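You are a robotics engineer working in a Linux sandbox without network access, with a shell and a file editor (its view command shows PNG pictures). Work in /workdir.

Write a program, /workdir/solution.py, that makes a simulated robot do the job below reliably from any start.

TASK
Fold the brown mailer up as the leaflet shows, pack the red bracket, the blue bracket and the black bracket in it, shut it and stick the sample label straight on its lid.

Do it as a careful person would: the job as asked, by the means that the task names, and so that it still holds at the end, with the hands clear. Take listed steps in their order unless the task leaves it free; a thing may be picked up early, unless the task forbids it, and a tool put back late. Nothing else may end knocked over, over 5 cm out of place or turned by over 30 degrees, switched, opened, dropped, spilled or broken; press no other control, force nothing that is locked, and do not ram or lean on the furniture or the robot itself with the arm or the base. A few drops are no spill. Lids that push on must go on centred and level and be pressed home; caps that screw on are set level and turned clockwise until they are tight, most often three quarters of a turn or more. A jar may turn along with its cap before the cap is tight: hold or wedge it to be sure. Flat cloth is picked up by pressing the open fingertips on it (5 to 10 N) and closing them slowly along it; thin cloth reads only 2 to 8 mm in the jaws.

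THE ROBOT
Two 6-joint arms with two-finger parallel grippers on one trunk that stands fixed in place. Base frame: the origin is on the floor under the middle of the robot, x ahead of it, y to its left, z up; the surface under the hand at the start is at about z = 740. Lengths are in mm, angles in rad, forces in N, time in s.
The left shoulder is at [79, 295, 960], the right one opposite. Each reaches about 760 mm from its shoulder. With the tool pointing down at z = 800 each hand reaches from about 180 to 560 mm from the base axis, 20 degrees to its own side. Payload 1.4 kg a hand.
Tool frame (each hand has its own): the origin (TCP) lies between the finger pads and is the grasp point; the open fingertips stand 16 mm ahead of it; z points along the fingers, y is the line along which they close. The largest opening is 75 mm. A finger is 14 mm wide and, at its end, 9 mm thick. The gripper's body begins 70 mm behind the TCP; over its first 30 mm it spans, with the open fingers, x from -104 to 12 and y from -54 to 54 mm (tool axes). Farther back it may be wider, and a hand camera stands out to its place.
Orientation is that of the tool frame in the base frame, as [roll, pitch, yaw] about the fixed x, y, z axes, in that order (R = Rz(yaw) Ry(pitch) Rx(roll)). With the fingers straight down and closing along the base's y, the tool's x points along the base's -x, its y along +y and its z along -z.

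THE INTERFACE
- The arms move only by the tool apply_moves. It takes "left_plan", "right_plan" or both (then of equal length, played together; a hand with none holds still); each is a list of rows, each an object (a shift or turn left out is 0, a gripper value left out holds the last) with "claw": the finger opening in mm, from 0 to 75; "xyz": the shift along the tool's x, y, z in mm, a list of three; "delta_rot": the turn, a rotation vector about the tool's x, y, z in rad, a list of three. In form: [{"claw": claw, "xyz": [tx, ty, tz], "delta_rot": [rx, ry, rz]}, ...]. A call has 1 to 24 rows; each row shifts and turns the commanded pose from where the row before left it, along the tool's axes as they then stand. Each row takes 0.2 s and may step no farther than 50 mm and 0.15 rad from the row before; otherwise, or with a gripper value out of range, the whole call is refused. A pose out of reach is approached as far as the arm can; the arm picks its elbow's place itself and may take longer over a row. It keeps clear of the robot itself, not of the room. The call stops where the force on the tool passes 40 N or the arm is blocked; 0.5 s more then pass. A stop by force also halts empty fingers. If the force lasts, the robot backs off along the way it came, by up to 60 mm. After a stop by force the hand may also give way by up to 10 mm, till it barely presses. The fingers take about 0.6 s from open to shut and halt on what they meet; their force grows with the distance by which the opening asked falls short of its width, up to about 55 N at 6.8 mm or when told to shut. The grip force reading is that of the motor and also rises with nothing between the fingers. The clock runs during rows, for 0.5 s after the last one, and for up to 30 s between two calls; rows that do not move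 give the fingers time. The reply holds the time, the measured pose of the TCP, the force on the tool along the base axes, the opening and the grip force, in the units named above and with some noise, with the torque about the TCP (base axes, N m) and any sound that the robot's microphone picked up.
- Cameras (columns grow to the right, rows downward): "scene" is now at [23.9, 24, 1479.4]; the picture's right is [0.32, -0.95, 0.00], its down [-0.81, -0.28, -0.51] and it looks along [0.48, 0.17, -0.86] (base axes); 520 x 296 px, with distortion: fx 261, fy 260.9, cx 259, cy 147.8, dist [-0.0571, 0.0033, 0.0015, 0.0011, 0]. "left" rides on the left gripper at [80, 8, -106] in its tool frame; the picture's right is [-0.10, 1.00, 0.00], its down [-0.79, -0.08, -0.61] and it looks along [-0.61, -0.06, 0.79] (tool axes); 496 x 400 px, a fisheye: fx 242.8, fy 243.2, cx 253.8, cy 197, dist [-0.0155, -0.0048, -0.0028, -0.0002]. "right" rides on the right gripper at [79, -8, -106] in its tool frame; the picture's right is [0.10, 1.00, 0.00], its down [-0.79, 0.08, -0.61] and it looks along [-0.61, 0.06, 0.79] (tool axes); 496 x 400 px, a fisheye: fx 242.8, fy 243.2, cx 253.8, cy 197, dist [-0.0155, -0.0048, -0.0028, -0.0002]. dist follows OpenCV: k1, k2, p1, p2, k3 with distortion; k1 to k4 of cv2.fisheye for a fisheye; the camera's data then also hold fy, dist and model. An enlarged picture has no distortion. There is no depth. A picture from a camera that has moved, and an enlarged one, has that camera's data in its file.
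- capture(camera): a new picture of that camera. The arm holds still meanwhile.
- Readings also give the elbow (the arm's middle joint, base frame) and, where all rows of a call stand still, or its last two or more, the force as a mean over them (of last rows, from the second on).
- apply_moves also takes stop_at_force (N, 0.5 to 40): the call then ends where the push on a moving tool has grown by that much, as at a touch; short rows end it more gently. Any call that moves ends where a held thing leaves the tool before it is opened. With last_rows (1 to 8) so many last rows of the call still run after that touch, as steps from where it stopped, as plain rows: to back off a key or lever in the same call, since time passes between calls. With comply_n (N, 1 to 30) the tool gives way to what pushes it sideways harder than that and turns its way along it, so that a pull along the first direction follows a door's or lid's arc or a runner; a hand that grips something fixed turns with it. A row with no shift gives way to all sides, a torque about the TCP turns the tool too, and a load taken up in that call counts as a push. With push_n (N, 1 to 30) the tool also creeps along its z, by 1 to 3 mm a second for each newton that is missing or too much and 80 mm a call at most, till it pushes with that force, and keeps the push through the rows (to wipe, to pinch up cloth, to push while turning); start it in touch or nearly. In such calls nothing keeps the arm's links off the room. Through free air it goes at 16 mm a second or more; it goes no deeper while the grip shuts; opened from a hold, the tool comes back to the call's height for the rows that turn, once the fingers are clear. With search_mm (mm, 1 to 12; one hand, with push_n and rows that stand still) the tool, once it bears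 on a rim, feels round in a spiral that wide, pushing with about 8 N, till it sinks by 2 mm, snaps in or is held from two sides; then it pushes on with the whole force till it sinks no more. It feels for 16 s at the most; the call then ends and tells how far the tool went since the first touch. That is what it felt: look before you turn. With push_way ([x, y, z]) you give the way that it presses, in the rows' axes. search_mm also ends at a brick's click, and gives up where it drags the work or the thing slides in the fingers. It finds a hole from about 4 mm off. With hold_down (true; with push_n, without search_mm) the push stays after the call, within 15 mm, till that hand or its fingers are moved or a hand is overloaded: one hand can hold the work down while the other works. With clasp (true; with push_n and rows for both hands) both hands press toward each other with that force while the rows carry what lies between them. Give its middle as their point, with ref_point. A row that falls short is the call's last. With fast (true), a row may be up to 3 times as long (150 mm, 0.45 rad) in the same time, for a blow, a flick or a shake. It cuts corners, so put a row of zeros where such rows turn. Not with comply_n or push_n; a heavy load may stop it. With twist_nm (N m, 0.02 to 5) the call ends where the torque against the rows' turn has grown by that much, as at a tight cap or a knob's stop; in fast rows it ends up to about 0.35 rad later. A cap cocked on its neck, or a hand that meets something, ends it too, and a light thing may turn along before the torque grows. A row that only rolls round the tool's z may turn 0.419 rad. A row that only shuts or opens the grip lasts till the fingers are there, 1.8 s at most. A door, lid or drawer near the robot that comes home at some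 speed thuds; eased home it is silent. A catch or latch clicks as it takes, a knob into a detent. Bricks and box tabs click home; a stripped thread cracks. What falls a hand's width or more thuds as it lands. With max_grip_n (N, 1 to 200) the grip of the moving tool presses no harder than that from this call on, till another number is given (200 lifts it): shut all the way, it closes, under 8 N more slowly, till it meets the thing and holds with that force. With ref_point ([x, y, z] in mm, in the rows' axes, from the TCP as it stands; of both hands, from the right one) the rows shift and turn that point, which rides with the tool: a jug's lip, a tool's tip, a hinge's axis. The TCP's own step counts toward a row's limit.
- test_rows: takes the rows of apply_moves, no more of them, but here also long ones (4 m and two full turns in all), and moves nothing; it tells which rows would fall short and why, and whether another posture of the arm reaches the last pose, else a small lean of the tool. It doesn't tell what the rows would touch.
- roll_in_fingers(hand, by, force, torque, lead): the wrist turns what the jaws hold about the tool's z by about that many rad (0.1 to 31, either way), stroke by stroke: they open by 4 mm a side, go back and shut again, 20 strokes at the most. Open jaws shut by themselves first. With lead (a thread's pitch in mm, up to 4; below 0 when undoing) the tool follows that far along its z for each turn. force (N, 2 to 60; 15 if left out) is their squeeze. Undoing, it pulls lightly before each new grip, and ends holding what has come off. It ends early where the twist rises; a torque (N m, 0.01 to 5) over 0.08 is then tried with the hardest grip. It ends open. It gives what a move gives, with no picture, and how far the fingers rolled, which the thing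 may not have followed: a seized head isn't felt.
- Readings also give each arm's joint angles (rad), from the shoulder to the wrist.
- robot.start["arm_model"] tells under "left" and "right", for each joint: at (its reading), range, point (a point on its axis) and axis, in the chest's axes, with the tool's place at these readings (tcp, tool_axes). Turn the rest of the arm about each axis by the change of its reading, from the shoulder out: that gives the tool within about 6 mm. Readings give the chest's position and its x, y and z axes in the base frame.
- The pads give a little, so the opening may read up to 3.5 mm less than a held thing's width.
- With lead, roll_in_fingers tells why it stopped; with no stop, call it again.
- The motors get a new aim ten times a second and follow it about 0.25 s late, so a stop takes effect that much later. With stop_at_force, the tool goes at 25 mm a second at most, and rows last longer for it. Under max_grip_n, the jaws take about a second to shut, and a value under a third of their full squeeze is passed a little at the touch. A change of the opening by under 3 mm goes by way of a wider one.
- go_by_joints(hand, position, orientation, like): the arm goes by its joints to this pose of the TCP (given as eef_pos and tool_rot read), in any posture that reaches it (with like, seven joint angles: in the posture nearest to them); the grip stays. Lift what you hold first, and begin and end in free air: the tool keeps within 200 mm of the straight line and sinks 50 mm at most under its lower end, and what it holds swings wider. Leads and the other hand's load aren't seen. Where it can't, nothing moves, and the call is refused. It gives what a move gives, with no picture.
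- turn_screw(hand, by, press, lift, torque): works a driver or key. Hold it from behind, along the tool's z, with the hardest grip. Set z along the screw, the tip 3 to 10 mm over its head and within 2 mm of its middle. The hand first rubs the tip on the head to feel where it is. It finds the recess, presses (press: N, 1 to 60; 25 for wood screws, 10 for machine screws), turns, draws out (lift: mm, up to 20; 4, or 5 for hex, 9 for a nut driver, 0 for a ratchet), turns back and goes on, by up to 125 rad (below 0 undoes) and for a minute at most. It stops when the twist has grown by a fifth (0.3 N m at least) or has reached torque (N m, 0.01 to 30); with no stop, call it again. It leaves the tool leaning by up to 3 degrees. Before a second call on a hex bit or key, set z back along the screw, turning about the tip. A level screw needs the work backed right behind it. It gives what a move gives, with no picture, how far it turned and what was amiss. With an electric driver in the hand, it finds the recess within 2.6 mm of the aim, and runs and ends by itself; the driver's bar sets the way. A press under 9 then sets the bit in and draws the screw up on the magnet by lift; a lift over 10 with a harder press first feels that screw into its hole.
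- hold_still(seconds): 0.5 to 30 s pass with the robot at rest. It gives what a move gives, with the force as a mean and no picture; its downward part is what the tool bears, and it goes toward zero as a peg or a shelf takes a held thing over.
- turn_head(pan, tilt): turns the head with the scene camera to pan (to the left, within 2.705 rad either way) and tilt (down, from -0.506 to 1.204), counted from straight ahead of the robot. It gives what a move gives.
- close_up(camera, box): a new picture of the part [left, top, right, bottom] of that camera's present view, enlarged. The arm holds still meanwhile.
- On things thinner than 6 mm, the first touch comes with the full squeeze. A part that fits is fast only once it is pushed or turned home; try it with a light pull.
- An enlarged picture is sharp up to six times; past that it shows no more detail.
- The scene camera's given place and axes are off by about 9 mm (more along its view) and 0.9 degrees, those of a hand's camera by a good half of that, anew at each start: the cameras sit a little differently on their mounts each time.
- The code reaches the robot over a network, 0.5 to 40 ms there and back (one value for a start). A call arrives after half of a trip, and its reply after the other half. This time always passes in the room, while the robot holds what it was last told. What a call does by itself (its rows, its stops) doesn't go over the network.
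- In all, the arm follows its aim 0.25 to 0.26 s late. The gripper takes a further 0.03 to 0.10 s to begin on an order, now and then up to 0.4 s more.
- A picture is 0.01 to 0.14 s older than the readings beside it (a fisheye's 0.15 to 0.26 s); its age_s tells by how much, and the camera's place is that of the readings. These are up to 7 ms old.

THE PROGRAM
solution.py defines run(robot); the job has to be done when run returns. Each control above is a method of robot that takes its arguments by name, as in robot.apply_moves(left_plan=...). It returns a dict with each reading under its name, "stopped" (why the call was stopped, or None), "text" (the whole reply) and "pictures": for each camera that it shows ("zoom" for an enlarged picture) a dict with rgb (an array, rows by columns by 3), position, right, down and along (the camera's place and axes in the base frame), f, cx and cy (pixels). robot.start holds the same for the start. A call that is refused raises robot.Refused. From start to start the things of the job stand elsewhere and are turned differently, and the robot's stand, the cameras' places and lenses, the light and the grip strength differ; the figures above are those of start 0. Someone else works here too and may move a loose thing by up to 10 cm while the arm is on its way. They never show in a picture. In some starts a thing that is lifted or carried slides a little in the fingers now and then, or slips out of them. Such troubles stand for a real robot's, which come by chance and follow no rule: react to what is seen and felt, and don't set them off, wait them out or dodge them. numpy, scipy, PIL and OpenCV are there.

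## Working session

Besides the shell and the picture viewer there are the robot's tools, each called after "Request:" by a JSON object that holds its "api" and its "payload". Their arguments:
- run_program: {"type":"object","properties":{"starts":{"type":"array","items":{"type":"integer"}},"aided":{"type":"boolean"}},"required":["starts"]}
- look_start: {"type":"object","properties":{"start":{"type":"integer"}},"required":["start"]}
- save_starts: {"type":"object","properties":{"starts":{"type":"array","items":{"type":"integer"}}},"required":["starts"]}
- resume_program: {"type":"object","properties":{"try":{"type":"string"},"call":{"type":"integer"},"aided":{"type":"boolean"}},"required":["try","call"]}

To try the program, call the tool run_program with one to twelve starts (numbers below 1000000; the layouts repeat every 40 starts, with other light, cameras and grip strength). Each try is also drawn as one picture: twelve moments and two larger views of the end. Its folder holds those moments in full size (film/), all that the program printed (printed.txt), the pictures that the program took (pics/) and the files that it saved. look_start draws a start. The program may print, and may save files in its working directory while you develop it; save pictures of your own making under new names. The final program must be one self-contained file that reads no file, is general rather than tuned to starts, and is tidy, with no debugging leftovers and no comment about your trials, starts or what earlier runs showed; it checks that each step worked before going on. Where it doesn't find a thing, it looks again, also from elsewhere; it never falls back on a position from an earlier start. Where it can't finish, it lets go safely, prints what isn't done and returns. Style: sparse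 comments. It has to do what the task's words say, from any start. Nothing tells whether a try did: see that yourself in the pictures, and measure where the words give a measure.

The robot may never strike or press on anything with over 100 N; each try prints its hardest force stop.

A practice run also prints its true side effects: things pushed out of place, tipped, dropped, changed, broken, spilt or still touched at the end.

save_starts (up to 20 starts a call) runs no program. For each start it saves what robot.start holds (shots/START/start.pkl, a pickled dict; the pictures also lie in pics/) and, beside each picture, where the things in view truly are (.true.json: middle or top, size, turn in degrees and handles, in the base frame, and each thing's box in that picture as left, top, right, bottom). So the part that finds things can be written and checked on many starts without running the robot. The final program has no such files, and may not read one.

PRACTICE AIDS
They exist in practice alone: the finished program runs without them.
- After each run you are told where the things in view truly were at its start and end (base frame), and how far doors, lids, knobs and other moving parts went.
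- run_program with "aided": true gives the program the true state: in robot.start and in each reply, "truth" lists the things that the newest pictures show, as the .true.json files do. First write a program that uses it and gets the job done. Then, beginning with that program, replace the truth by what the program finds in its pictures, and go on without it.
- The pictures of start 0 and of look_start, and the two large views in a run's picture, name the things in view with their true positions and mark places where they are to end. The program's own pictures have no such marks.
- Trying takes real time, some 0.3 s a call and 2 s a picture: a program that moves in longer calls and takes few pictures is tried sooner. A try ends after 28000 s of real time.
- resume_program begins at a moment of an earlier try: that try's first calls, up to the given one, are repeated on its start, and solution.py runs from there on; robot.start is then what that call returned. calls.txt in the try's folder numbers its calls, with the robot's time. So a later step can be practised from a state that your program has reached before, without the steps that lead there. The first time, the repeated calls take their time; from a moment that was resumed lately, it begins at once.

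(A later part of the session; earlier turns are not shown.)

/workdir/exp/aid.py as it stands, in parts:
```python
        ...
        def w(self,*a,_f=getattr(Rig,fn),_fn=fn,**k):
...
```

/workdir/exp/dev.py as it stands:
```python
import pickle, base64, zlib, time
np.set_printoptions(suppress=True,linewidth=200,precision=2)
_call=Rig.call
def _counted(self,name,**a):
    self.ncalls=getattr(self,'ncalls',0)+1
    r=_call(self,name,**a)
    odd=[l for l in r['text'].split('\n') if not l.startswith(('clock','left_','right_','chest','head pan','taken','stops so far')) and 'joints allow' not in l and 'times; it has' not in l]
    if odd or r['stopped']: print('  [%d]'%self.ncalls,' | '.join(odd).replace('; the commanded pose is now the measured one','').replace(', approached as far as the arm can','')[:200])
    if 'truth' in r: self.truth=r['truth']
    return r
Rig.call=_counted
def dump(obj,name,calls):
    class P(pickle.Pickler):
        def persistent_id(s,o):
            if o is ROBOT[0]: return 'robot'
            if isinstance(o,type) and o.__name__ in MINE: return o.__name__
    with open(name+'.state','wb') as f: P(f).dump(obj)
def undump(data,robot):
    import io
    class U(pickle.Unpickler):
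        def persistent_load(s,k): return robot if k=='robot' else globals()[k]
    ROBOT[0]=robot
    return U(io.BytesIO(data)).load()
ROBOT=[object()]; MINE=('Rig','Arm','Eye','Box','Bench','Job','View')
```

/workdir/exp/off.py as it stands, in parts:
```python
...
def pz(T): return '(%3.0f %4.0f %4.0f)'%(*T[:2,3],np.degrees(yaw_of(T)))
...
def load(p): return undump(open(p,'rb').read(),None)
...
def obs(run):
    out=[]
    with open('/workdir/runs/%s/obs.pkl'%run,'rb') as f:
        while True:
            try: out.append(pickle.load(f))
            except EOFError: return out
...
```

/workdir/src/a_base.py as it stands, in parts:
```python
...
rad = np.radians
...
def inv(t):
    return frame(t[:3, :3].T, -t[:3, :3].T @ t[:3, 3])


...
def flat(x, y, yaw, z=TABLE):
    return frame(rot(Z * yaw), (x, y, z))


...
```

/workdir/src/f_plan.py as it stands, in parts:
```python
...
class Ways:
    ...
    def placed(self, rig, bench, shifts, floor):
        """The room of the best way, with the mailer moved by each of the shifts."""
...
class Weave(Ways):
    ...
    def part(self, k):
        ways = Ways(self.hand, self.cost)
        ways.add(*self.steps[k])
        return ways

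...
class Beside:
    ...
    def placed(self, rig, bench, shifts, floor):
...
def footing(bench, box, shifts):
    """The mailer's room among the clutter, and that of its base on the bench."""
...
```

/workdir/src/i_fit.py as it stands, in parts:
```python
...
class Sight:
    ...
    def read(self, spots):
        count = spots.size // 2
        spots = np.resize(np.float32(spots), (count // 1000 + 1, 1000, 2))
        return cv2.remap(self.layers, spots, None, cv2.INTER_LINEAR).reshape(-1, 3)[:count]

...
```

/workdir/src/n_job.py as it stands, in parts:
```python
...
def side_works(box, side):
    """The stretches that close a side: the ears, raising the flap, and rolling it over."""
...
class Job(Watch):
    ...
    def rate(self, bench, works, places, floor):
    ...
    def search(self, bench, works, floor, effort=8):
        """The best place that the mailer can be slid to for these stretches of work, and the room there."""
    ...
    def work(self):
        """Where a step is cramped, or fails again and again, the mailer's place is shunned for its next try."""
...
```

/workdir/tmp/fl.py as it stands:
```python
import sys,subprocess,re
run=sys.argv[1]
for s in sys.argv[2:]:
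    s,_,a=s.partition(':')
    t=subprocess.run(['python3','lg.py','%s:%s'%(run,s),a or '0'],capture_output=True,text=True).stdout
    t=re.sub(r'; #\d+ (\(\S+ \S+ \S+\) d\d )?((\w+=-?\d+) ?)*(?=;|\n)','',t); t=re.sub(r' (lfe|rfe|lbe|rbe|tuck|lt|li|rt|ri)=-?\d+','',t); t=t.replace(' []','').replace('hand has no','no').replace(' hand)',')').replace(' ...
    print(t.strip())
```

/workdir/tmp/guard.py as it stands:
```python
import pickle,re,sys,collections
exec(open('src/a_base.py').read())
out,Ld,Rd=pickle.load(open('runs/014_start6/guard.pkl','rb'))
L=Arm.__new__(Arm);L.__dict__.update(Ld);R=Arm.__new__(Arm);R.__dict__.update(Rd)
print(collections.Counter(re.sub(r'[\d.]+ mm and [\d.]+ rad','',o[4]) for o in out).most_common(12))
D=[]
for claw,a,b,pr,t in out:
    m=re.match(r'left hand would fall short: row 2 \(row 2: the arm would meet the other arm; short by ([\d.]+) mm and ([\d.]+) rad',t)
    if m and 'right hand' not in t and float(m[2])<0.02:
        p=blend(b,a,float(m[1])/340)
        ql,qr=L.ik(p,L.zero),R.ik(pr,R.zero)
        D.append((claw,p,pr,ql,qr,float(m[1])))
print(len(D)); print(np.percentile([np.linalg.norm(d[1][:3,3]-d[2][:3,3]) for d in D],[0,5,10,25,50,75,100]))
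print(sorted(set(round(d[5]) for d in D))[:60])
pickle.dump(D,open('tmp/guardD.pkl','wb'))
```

```bash
cd /workdir; for r in 133_start23 132_start9 136_start29; do grep -E "^[a-z_]+ .*#[0-9]+ [0-9]+s" runs/$r/log.txt | tail -1; done; python3 tmp/fl.py 136 27:690 28:690 32:740 37:680 31:800 34:850 35:850
```

```text
smooth_label #981 2648s
== 136:27 ; [720] heard: click, click
pack bla #733 1847s; no black bracket in scene; black bracket in scene off [-1156. 510.] 40.0; no black bracket in scene; place (420 105 -90) 17 ['-41'] 9s; no black bracket in right; no black bracket in scene; no black bracket in scene; no black bracket in right; black bracket in left off [-890. 7.] -54.0; no black bracket in left; no black bracket in right; no black bracket in left; in carry
WTT pack black bracket: black bracket isn't to be seen; wd #772
pack bla #779 1957s; no black bracket in scene; black bracket in scene off [-1158. 513.] 39.0; no black bracket in scene; place stay 22 ['-41'] 6s; no black bracket in right; no black bracket in scene; black bracket in scene off [-1157. 512.] 43.0; no black bracket in scene; no black bracket in right; black bracket in left off [-892. 6.] -56.0; no black bracket in left; no black bracket in right; no black bracket in left; in carry
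WTT pack black bracket: black bracket isn't to be seen; wd #805
pack bla #812 2025s; no black bracket in scene; no black bracket in scene; place stay 10 ['-53'] 2s; no black bracket in right; no black bracket in scene; black bracket in scene off [-1158. 512.] 38.0; no black bracket in scene; no black bracket in right; black bracket in left off [-762. -117.] -48.0; black bracket in left off [-908. 135.] -16.0; no black bracket in right; no black bracket in scene
WTT pack black bracket: fingers missed black bracket; wd #838
pack bla #850 2084s
== 136:28 
close_side rig #733 1869s; place (480 155 -100) 5 182s
close_side rig #884 2336s; place stay 5 77s; [944] heard: click, click
pack bla #957 2563s; place (400 30 -100) 19 ['-99'] 5s; #985 (398 40 -98) d10 lw=3 rw=-7
pack blu #999 2624s
== 136:32 ; ERR#741 rfe:87/69
raise_flap rig #749 1929s; place (440 180 -80) 19 ['6'] 88s
close_side rig #834 2242s; black bracket in right off [-3. -5.] -1.0
WTT roll right wall over: fingers missed black bracket; wd #860
close_side rig #872 2335s; place (520 105 -110) -6 69s; roll right room -6; [969] heard: click, click
pack red #991 2567s; place (420 105 -90) 14 ['3'] 4s; carry right room 0
pack blu #1034 2626s
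== 136:37 ; [690] heard: click, click
pack bla #703 1982s; no blue bracket in scene; no blue bracket in scene; place (480 80 -90) 16 ['-26'] 5s; carry right room 1; #738 (474 113 -86) d34; ERR#738 6views
WTT pack black bracket: a pose is out of right arm's reach; wd #741
pack bla #753 2086s; no blue bracket in scene; no blue bracket in scene; place (480 80 -90) 16 ['-26'] 1s; carry right room 1
pack red #795 2150s; no blue bracket in scene; no blue bracket in scene
pack blu #822 2187s; no blue bracket in scene; no blue bracket in scene; no blue bracket in right; no blue bracket in scene; no blue bracket in scene; no blue bracket in right; no blue bracket in left; no blue bracket in right; no blue bracket in left; in carry
WTT pack blue bracket: blue bracket isn't to be seen; wd #843
pack blu #850 2229s
== 136:31 ; [862] heard: click, click; ERR#876 rfe:81/90
pack blu #884 2322s; place (440 30 -80) 16 ['-99'] 8s
pack red #926 2395s
WTT pack red bracket: fingers missed red bracket; wd #935; ERR#949 9views
pack red #967 2501s; red bracket in right off [-1. -5.] 5.0
pack bla #994 2537s; carry right room 2
fold_flaps #1019 2569s; place (420 -45 -100) 7 3s; in bend
WTT fold wings and tuck: left no room; wd #1082
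fold_flaps #1098 2729s
== 136:34 
pack bla #850 2270s
pack blu #876 2310s
fold_flaps #902 2348s; place (420 -45 -100) 8 4s; #996 (438 -61 -91) d29 lid=33 lw=170 rw=103; place (420 130 -80) 16 ['11'] 13s
shut #1003 2621s
== 136:35 
pack bla #855 2403s; black bracket in scene off [-2. -7.] -1.0; place (400 30 -110) 19 ['-99'] 7s; carry right room 2; #885 (406 40 -105) d14
pack blu #899 2475s; carry left room 4
pack red #925 2509s; in carry; wd #926; carry right room -2
pack red #951 2544s; carry left room 4; red bracket in scene off [-1. -7.] -1.0
fold_flaps #976 2574s; place (420 -45 -100) 10 2s; #1068 (428 -61 -91) d29 back=87 lid=30 lw=170 rw=103; place (440 105 -80) 18 ['9'] 14s; ERR#1076 tuck:72/54
shut #1076 2851sgrep: runs/133_start23/log.txt: No such file or directory
grep: runs/132_start9/log.txt: No such file or directory
```

```bash
cd /workdir; ls runs | grep -E "^13[23]" | tr '\n' ' '; for r in runs/13[23]_*; do grep -hE "^[a-z_]+ .*#[0-9]+ [0-9]+s" $r/*.txt | sed -n '1p;$p' | tr '\n' ' '; echo; done; cat > tmp/br.py <<'E'
exec(open('exp/off.py').read())
import sys
for d in sys.argv[1:]:
    last={}
    print(d,end=': ')
    for o in obs(d):
        for v in o['views']:
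            for t in v['truth']:
                if t['name'] in ('red bracket','blue bracket','black bracket','shallow bracket tray','label feeder'):
                    c=np.array(t['centre']); n=t['name'][:5]
                    if n not in last or np.linalg.norm(c-last[n])>8:
                        if n in last: print('#%d %s %s %s'%(o['call'],o['step'][:8],n,c.round().astype(int)),end='; ')
                        last[n]=c
    print()
E
OMP_NUM_THREADS=1 python3 tmp/br.py 136_start{26,27,30,33,37,54} | sed 's/  */ /g' | cut -c1-900
```

```text
132_start16 132_start9 133_start23 


136_start26: #471 tuck_ear blue [377 87 758]; #489 tuck_ear blue [318 -53 758]; #525 tuck_ear blue [349 11 751]; #561 raise_fl blue [324 7 750]; 
136_start27: #209 lift_fro red b [ 390 -140 758]; #226 lift_fro blue [ 504 -118 758]; #534 tuck_ear blue [ 524 -119 758]; #551 tuck_ear black [387 -61 758]; #567 tuck_ear black [-225 619 10]; #631 raise_fl blue [538 -95 758]; #639 raise_fl blue [555 -65 758]; 
136_start30: #535 tuck_ear red b [ 379 -244 758]; #552 tuck_ear blue [ 400 -165 758]; #570 tuck_ear black [ 320 -119 758]; #596 tuck_ear red b [ 375 -274 758]; #596 tuck_ear blue [ 390 -250 758]; #596 tuck_ear black [ 293 -172 758]; 
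136_start33: #194 set_back red b [305 -76 758]; #213 set_back black [ 272 -373 758]; 
136_start37: #160 lift_fro red b [ 466 -166 758]; #474 tuck_ear blue [469 -87 758]; #491 tuck_ear black [ 422 -385 758]; #506 tuck_ear red b [ 463 -178 758]; #506 tuck_ear blue [ 244 -404 10]; #738 pack black [476 121 835]; #738 pack black [471 115 825]; #749 pack black [ 423 -386 758]; #782 pack black [467 114 827]; #791 pack black [468 114 761]; #808 pack red b [473 73 828]; #818 pack red b [470 70 761]; 
136_start54: #480 tuck_ear red b [ 359 -127 758]; #497 tuck_ear blue [ 475 -125 758]; #514 tuck_ear black [369 -68 758]; #531 tuck_ear red b [ 363 -150 758]; #531 tuck_ear blue [ 515 -134 758]; #531 tuck_ear black [ 472 -115 758]; #573 tuck_ear red b [ 301 -335 758]; #594 tuck_ear blue [ 297 -285 758]; grep: runs/133_start23/*.txt: No such file or directory
```

```bash
cd /workdir; cat > tmp/w8.py <<'E'
exec(open('exp/off.py').read())
for d in ['136_start30','136_start54','136_start27','136_start37','136_start26']:
    L=open('runs/%s/log.txt'%d).read(); m=re.search(r'^tuck_ears rig #(\d+)',L,re.M); j=load('runs/%s/s%s.state'%(d,m[1])); t=time.time(); side='right'
    work,*later=side_works(j.box,side)
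    print(d,pz(j.box.pose),'front %.0f'%j.bench.front,{n:tuple(b[0][:2,3].round().astype(int).tolist()) for n,b in j.bench.blocks.items() if n in ('feeder','red','blue','black')})
    r,p=j.search(j.bench,[work],-8); print('  best',pz(p),'%.0f'%r,'%.0fs'%(time.time()-t))
    shapes,needs=work[side]
    for pl in (flat(420,205,rad(-90)),flat(420,255,rad(-80)),flat(460,205,rad(-100))):
        sh_=(pl@inv(j.box.pose))[None]
        print('  ',pz(pl),'%.0f'%j.rate(j.bench,[work],pl[None],-20)[0],'foot %.0f'%footing(j.bench,j.box,sh_)[0],['%.0f'%w.placed(j.rig,j.bench,sh_,-20)[0] for w in needs],'steps',['%.0f'%needs[2].part(k).placed(j.rig,j.bench,sh_,-20)[0] for k in range(9)])
E
OMP_NUM_THREADS=1 python3 tmp/w8.py; sed -n 331,444p src/f_plan.py
```

```text
136_start30 (395 173 -102) front 238 {'feeder': (532, -76), 'red': (385, -95), 'blue': (402, -183), 'black': (307, -96)}
  best (395 173 -102) -99 5s
   (420 205 -90) -99 foot 32 ['28', '26', '-99', '39', '-99'] steps ['25', '-19', '-25', '-14', '7', '41', '5', '-5', '-99']
   (420 255 -80) -99 foot 40 ['22', '18', '-99', '37', '-99'] steps ['34', '-99', '-99', '8', '35', '50', '20', '18', '-99']
   (460 205 -100) -99 foot 30 ['50', '32', '-99', '37', '-99'] steps ['20', '-23', '-32', '-15', '7', '34', '6', '-5', '-99']
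136_start54 (419 239 -99) front 298 {'feeder': (662, 1), 'red': (516, -122), 'blue': (474, 40), 'black': (405, -24)}
  best (480 55 -100) -11 13s
   (420 205 -90) -99 foot -5 ['28', '27', '-99', '28', '-99'] steps ['18', '-6', '-6', '-2', '5', '22', '2', '-10', '-99']
   (420 255 -80) -99 foot -9 ['23', '35', '-99', '37', '8'] steps ['50', '-99', '-99', '9', '23', '37', '6', '10', '8']
   (460 205 -100) -99 foot -9 ['50', '20', '-99', '23', '-99'] steps ['19', '-4', '-7', '-8', '2', '19', '2', '-14', '-99']
136_start27 (482 157 -79) front 330 {'feeder': (657, -44), 'black': (406, -58), 'red': (382, -141), 'blue': (498, -119)}
  best (400 130 -90) -8 11s
   (420 205 -90) -99 foot 11 ['27', '36', '-99', '42', '-99'] steps ['28', '-3', '-3', '22', '31', '50', '39', '19', '-99']
   (420 255 -80) -99 foot 38 ['21', '25', '-99', '37', '8'] steps ['50', '-99', '-99', '42', '50', '21', '50', '46', '15']
   (460 205 -100) -99 foot 18 ['50', '33', '-99', '42', '-99'] steps ['42', '-5', '-1', '19', '33', '50', '43', '16', '-99']
136_start37 (481 206 -89) front 406 {'feeder': (784, 44), 'blue': (494, -63), 'black': (625, -146), 'red': (479, -158)}
  best (440 130 -90) -4 5s
   (420 205 -90) -23 foot -23 ['28', '31', '-99', '36', '-99'] steps ['24', '33', '17', '24', '38', '45', '36', '24', '-99']
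   (420 255 -80) -38 foot -38 ['22', '20', '-99', '36', '11'] steps ['50', '-99', '-99', '41', '33', '50', '50', '42', '11']
   (460 205 -100) -99 foot 2 ['50', '20', '-99', '36', '-99'] steps ['50', '24', '17', '18', '32', '20', '20', '16', '-99']
136_start26 (462 161 -80) front 254 {'feeder': (506, -149), 'red': (343, -137), 'blue': (383, -12), 'black': (346, -223)}
  best (420 155 -90) -7 9s
   (420 205 -90) -99 foot -8 ['29', '29', '-99', '29', '-99'] steps ['20', '20', '14', '21', '22', '33', '13', '20', '-99']
   (420 255 -80) -99 foot 12 ['26', '22', '-99', '37', '14'] steps ['50', '-99', '-99', '50', '18', '19', '50', '50', '14']
   (460 205 -100) -99 foot -9 ['50', '18', '-99', '38', '-99'] steps ['39', '20', '16', '26', '19', '32', '20', '30', '-99']

    def __init__(self, rig, bench, choices, cloud):
        self.cloud, self.picks = cloud, []
        for ways in choices:
            free = ways.rooms(rig[ways.hand], bench, None, ways.steps[:3])
            good = np.random.default_rng(0).permutation(np.flatnonzero(free > min(free.max() - 3, 6)))[:12]
            if free.max() > -4:
                self.picks.append((rig[ways.hand], np.concatenate([step[0][good] for step in ways.steps[:2]]), ways.steps[0][1]))

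    def placed(self, rig, bench, shifts, floor):
        best = np.full(len(shifts), -99.0 if self.picks else 99.0)
        for n, (arm, poses, claw) in product(range(len(shifts)), self.picks):
            if best[n] < 18:
                cloud = at(shifts[n], self.cloud)
                free = np.min([*gaps(poses, claw, cloud), link_room(arm, poses, cloud) + 3], 0)
                best[n] = max(best[n], free.reshape(2, -1).min(0).max())
        return best


PLACES = np.array([flat(x, y, rad(yaw)) for x in range(300, 541, 20) for y in range(-120, 341, 25)
                   for yaw in range(-160, -29, 10)])
MISSES = np.array([flat(5 * x, 5 * y, rad(1.5 * x * y), 0) for x in (-1, 1) for y in (-1, 1)])


def distances(places, pose):
    """How far places lie from a pose, in mm, with turning counted in."""
    return np.linalg.norm((places - pose) * (110, 110, 0, 1), axis=(-2, -1))


def footing(bench, box, shifts):
    """The mailer's room among the clutter, and that of its base on the bench."""
    corners = spread(shifts, at(box.pose, list(product((-WALL_X, WALL_X), (-WALL_Y, WALL_Y), [0]))))
    cloud = box.cloud()
    cloud = cloud[np.unique((cloud / 36).round(), axis=0, return_index=True)[1]]
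    cloud = spread(shifts, cloud)
    return np.min([corners[..., 0].min(1) - bench.front + 20, bench.distance(cloud, 6), trunk_gap(cloud).min(1)], 0)


def rate_places(rig, bench, places, states, needs, floor=0):
    """The least room that a stretch of work leaves if the mailer lies at each of the places."""
    shifts = places @ inv(states[0].pose)
    free = np.full(len(places), 99.0)
    for rate in ([lambda s, b=b: footing(bench, b, s) for b in states]
                 + [lambda s, w=w: w.placed(rig, bench, s, floor) for w in needs]):
        k = np.flatnonzero(free > floor)
        if len(k):
            free[k] = np.minimum(free[k], rate(shifts[k]))
    return free


def slide(bench, box, place, grip=None):
    """Poses along which the mailer can be slid to a place, and the room lacking on them. grip() rates the hand's."""
    middle = frame(p=at(inv(box.pose), box.cloud().mean(0)) * (1, 1, 0))
    start, end = (vec(*(t @ middle)[:2, 3], 200 * (wrap(yaw_of(t) + 1) - 1)) for t in (box.pose, place))
    rng, best = np.random.default_rng(0), (-np.inf,)
    for attempt in range(300):
        vias = [start + (end - start) * s + rng.normal(size=3) * 70 for s in np.sort(rng.random(min(attempt, 1 + attempt % 2)))]
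        stations = [start] + vias + [end]
        line = np.concatenate([[start]] + [np.linspace(a, b, 2 + int(np.linalg.norm(b - a) / 22))[1:]
                                           for a, b in zip(stations, stations[1:])])
        poses = stack(turns(line[:, 2:] / 200 * Z), xyz(line[:, 0], line[:, 1], TABLE)) @ inv(middle)
        free = np.min([rate(poses @ inv(box.pose)) for rate in (partial(footing, bench, box), grip) if rate], 0)
        steps = np.arange(len(free))
        room = (free - np.min([free[0] + steps - 2, free[-1] + steps[::-1] - 2, 0 * steps + 8], 0)).min()
        best = max(best, (min(room, 0) - len(poses) / 20, poses, room), key=lambda b: b[0])
        if best[2] >= 0 and (attempt == 0 or attempt > 60):
            break
    return best[1:]


# ---------------------------------------------------------------- through free air

def lifted(arm, pose, height):
    """Joints for a posture that high above a pose, drawn in toward the shoulder as far as need be."""
    inward = unit((arm.points[0] - pose[:3, 3]) * (1, 1, 0))
    q = arm.solve(np.array([shifted(pose, Z * height + inward * s) for s in np.arange(0, 200, 10)]))
    q = q[np.argmax(q[:, 2] > 0.7)] if (q[:, 2] > 0.7).any() else arm.q
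    return np.clip(q, arm.limits[:, 0] + 0.08, arm.limits[:, 1] - 0.08)


def route(arm, bench, goal, claw, cloud, mate, but=(), high=False):
    """Tool poses along straight joint motions that keep clear of everything, and the room lacking on them."""
    start, end = arm.solve(arm.aim), arm.solve(goal)
    start = start if arm.margin(start) > 0 else arm.q
    if arm.margin(end) < 0:
        raise Failed("a pose is out of the %s arm's reach" % arm.hand)
    rng, rest, best = np.random.default_rng(0), arm.solve(home_pose(arm)), (-np.inf, None)
    heights = [(0, 0), (40, 40), (100, 40), (40, 100), (100, 100), (160, 160), (220, 220)]
    for attempt in range(70):
        up, down = heights[attempt % 7]
        vias = [lifted(arm, arm.aim, up), lifted(arm, goal, down)] if up else []
        if attempt >= 7:
            middle = (start + end) / 2 if attempt % 2 else rest
            via = middle + rng.normal(size=6) * (0.2, 0.25, 0.25, 0.3, 0.35, 0.5) * (attempt > 20)
            vias.insert(len(vias) // 2, np.clip(via, arm.limits[:, 0] + 0.1, arm.limits[:, 1] - 0.1))
        stations = [start] + vias + [end]
        q = np.concatenate([np.linspace(a, b, 2 + int(np.abs((b - a) * (18, 18, 14, 11, 11, 11)).max()))[1:]
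                            for a, b in zip(stations, stations[1:])])
        poses = arm.truly(q)
        ends = np.minimum(np.arange(len(q)) + 1, np.arange(len(q))[::-1])
        wanted, widest = np.minimum(ends * 6 - 4, 22), max(claw, arm.claw)
        score = (leeway(arm, bench, poses, widest, mate, but) - np.minimum(wanted, 14))[:-1].min(initial=9)
        if score > best[0]:
            free = np.min([elbow_room(poses, widest, cloud, NOTHING), elbow_room(poses, claw, cloud, NOTHING),
                           link_room(arm, poses, cloud), spread(poses, hand_points(widest))[..., 2].min(1) - TABLE,
                           (backed(poses, -85)[:, 2, 3] - TABLE - 60) if high else 99 + 0 * ends], 0)
            best = max(best, (min(score, (free - wanted)[:-1].min(initial=9)), q), key=lambda b: b[0])
        if best[0] >= (0 if attempt < 14 else -5):
            break
    return [arm.truly(q) for q in best[1][:-1]] + [goal], best[0]


def home_pose(arm):
    return frame(attitude(180, 0, 22), (310, arm.side * 335, 1050))
```

```bash
cd /workdir && wc -l src/*.py && cat tmp/cfg.py | head -5 && grep -n "def tucking" -A60 src/g_ways.py
```

```text
   303 src/a_base.py
   179 src/b_rig.py
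   109 src/c_box.py
   147 src/d_see.py
   119 src/e_cal.py
   444 src/f_plan.py
   567 src/g_ways.py
   152 src/h_find.py
   227 src/i_fit.py
   115 src/m_watch.py
  1034 src/n_job.py
  3396 total
STOP=(); MAXFAIL=4; STEPS=40; TMAX=2600; UNAIDED=True; SEEN=("roll",); WATCHED=[s+p for s in SIDES for p in (" outer"," top"," inner")]+["back"]
def prepare(job):
    trace(job,('haul','pry_front','set_front','set_back','hoist_front','tuck_ears','raise_flap','close_side','pack','fold_flaps','shut','press_lid','lay_label','smooth_label'))
    import traceback
    tr=Job.travel
221:def tucking(box, side, name, last=143):
222-    """The closed fingers sweep an ear in, low above the base; by the lid, with the hand's body outside its wing."""
223-    clear = (SIDES[side] * (ATTITUDES @ (-100, 0, -80))[:, 0] > 45) | ("front" in name)
224-    ways, start = Weave(side, STEEPNESS[clear]), box.angles[name]
225-    rest, r = box.raised([name]), box.pose[:3, :3] @ ATTITUDES[clear]
226-    for k, angle in enumerate([start] * 3 + [a for a in (30, 60, 90, 115, 132) if a > start + 10] + [last]):
227-        bent = box.bent({name: angle})
228-        push, own = unit(bent.frame(name)[:3, 2] * (1, 1, 0)), bent.cloud([name])
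229-        point = at(bent.frame(name), (np.interp(angle, (0, 60), (43, 39)), 0, -MID))
230-        point[2] = TABLE + np.interp(angle, (100, 135), (12, 6))
231-        poses = standing(r, 0, point - push * 8 * (k < 2), push)
232-        ways.add(backed(poses, 50 * (k == 0)), 0, np.r_[rest, own[own[:, 2] > point[2] + 30] + push * 4], own,
233-                 push * min(0.3 * k, 1.2) * (k > 1))
234-    return ways
235-
236-
237-EARS = {side: [side + " front ear", side + " back ear"] for side in SIDES}
238-
239-
240-def flap(side):
241-    return chain(side + " outer")
242-
243-
244-# The trailing finger's place (x, z), the opening, the push inward, and whether it bears down.
245-CURL = ((228, 22, 75, 0, 0), (226, -1, 75, 0, 0), (225, 0, 75, 0, 1), (208, 0, 75, 4.5, 1), (212, 0, 75, 9, 1),
246-        (211, 16, 75, 8.5, 0), (205, 31, 75, 7.5, 0), (194, 44, 66, 6, 0), (178, 52, 50, 3.5, 0), (160, 54, 32, 2, 0),
247-        (142, 48, 26, 1.5, 0), (175, 52, 55, 0, 0), (197, 54, 72, 0, 0), (200, 100, 72, 0, 0))
248-
249-
250-def curling(box, side, weight=4, vigour=1):
251-    """One finger's pad walks the side flap's end up and in, which breaks its upper creases."""
252-    s = SIDES[side]
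253-    lean, = options((15, 24, 33))
254-    ways, r = Ways(side, lean / 6), tipped(X, lean) @ tipped(Y, s * 5) @ attitude(-90)
255-    inward, rest = -s * box.pose[:3, 0], box.raised(flap(side))
256-    for x, z, claw, force, down in CURL:
257-        ways.add(box.pose @ tip_at(r, vec(s * x, -3, z), vec(8, toward(r[0], s * X) * claw / 2, 16)), claw,
258-                 rest if x > 170 else NOTHING, push=inward * force * vigour - Z * down * weight)
259-    return ways
260-
261-
262-def unfurling(box, side):
263-    """The closed fingers get under a side flap that has curled in too far, and sweep it open."""
264-    s = SIDES[side]
265-    lean, = options((15, 24, 33))
266-    ways, r = Ways(side, lean / 6), tipped(X, lean) @ tipped(Y, s * 5) @ attitude(-90)
267-    for x, z, out, down in ((58, 110, 0, 0), (58, 56, 0, 0), (104, 52, 1, 0), (150, 38, 3, 2), (175, 26, 3, 5),
268-                            (190, 14, 2, 6), (200, 40, 0, 0), (225, 60, 0, 0), (225, 110, 0, 0)):
269-        ways.add(box.pose @ standing(r, 0, vec(s * x, -3, z)), 0, box.raised(flap(side) + EARS[side]),
270-                 push=s * box.pose[:3, 0] * out - Z * down)
271-    return ways
272-
273-
274-def lifting(box, side):
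275-    """A grip on the inner wall lifts the outer one, which breaks its crease."""
276-    s = SIDES[side]
277-    slant, = options((20, 30, 40))
278-    ways, inward = Ways(side, np.abs(slant - 28) / 4), -s * box.pose[:3, 0]
279-
280-    def grip(outer, slope):
281-        bent = box.bent({side + " outer": outer, side + " top": slope - outer - 3, side + " inner": 3})
```

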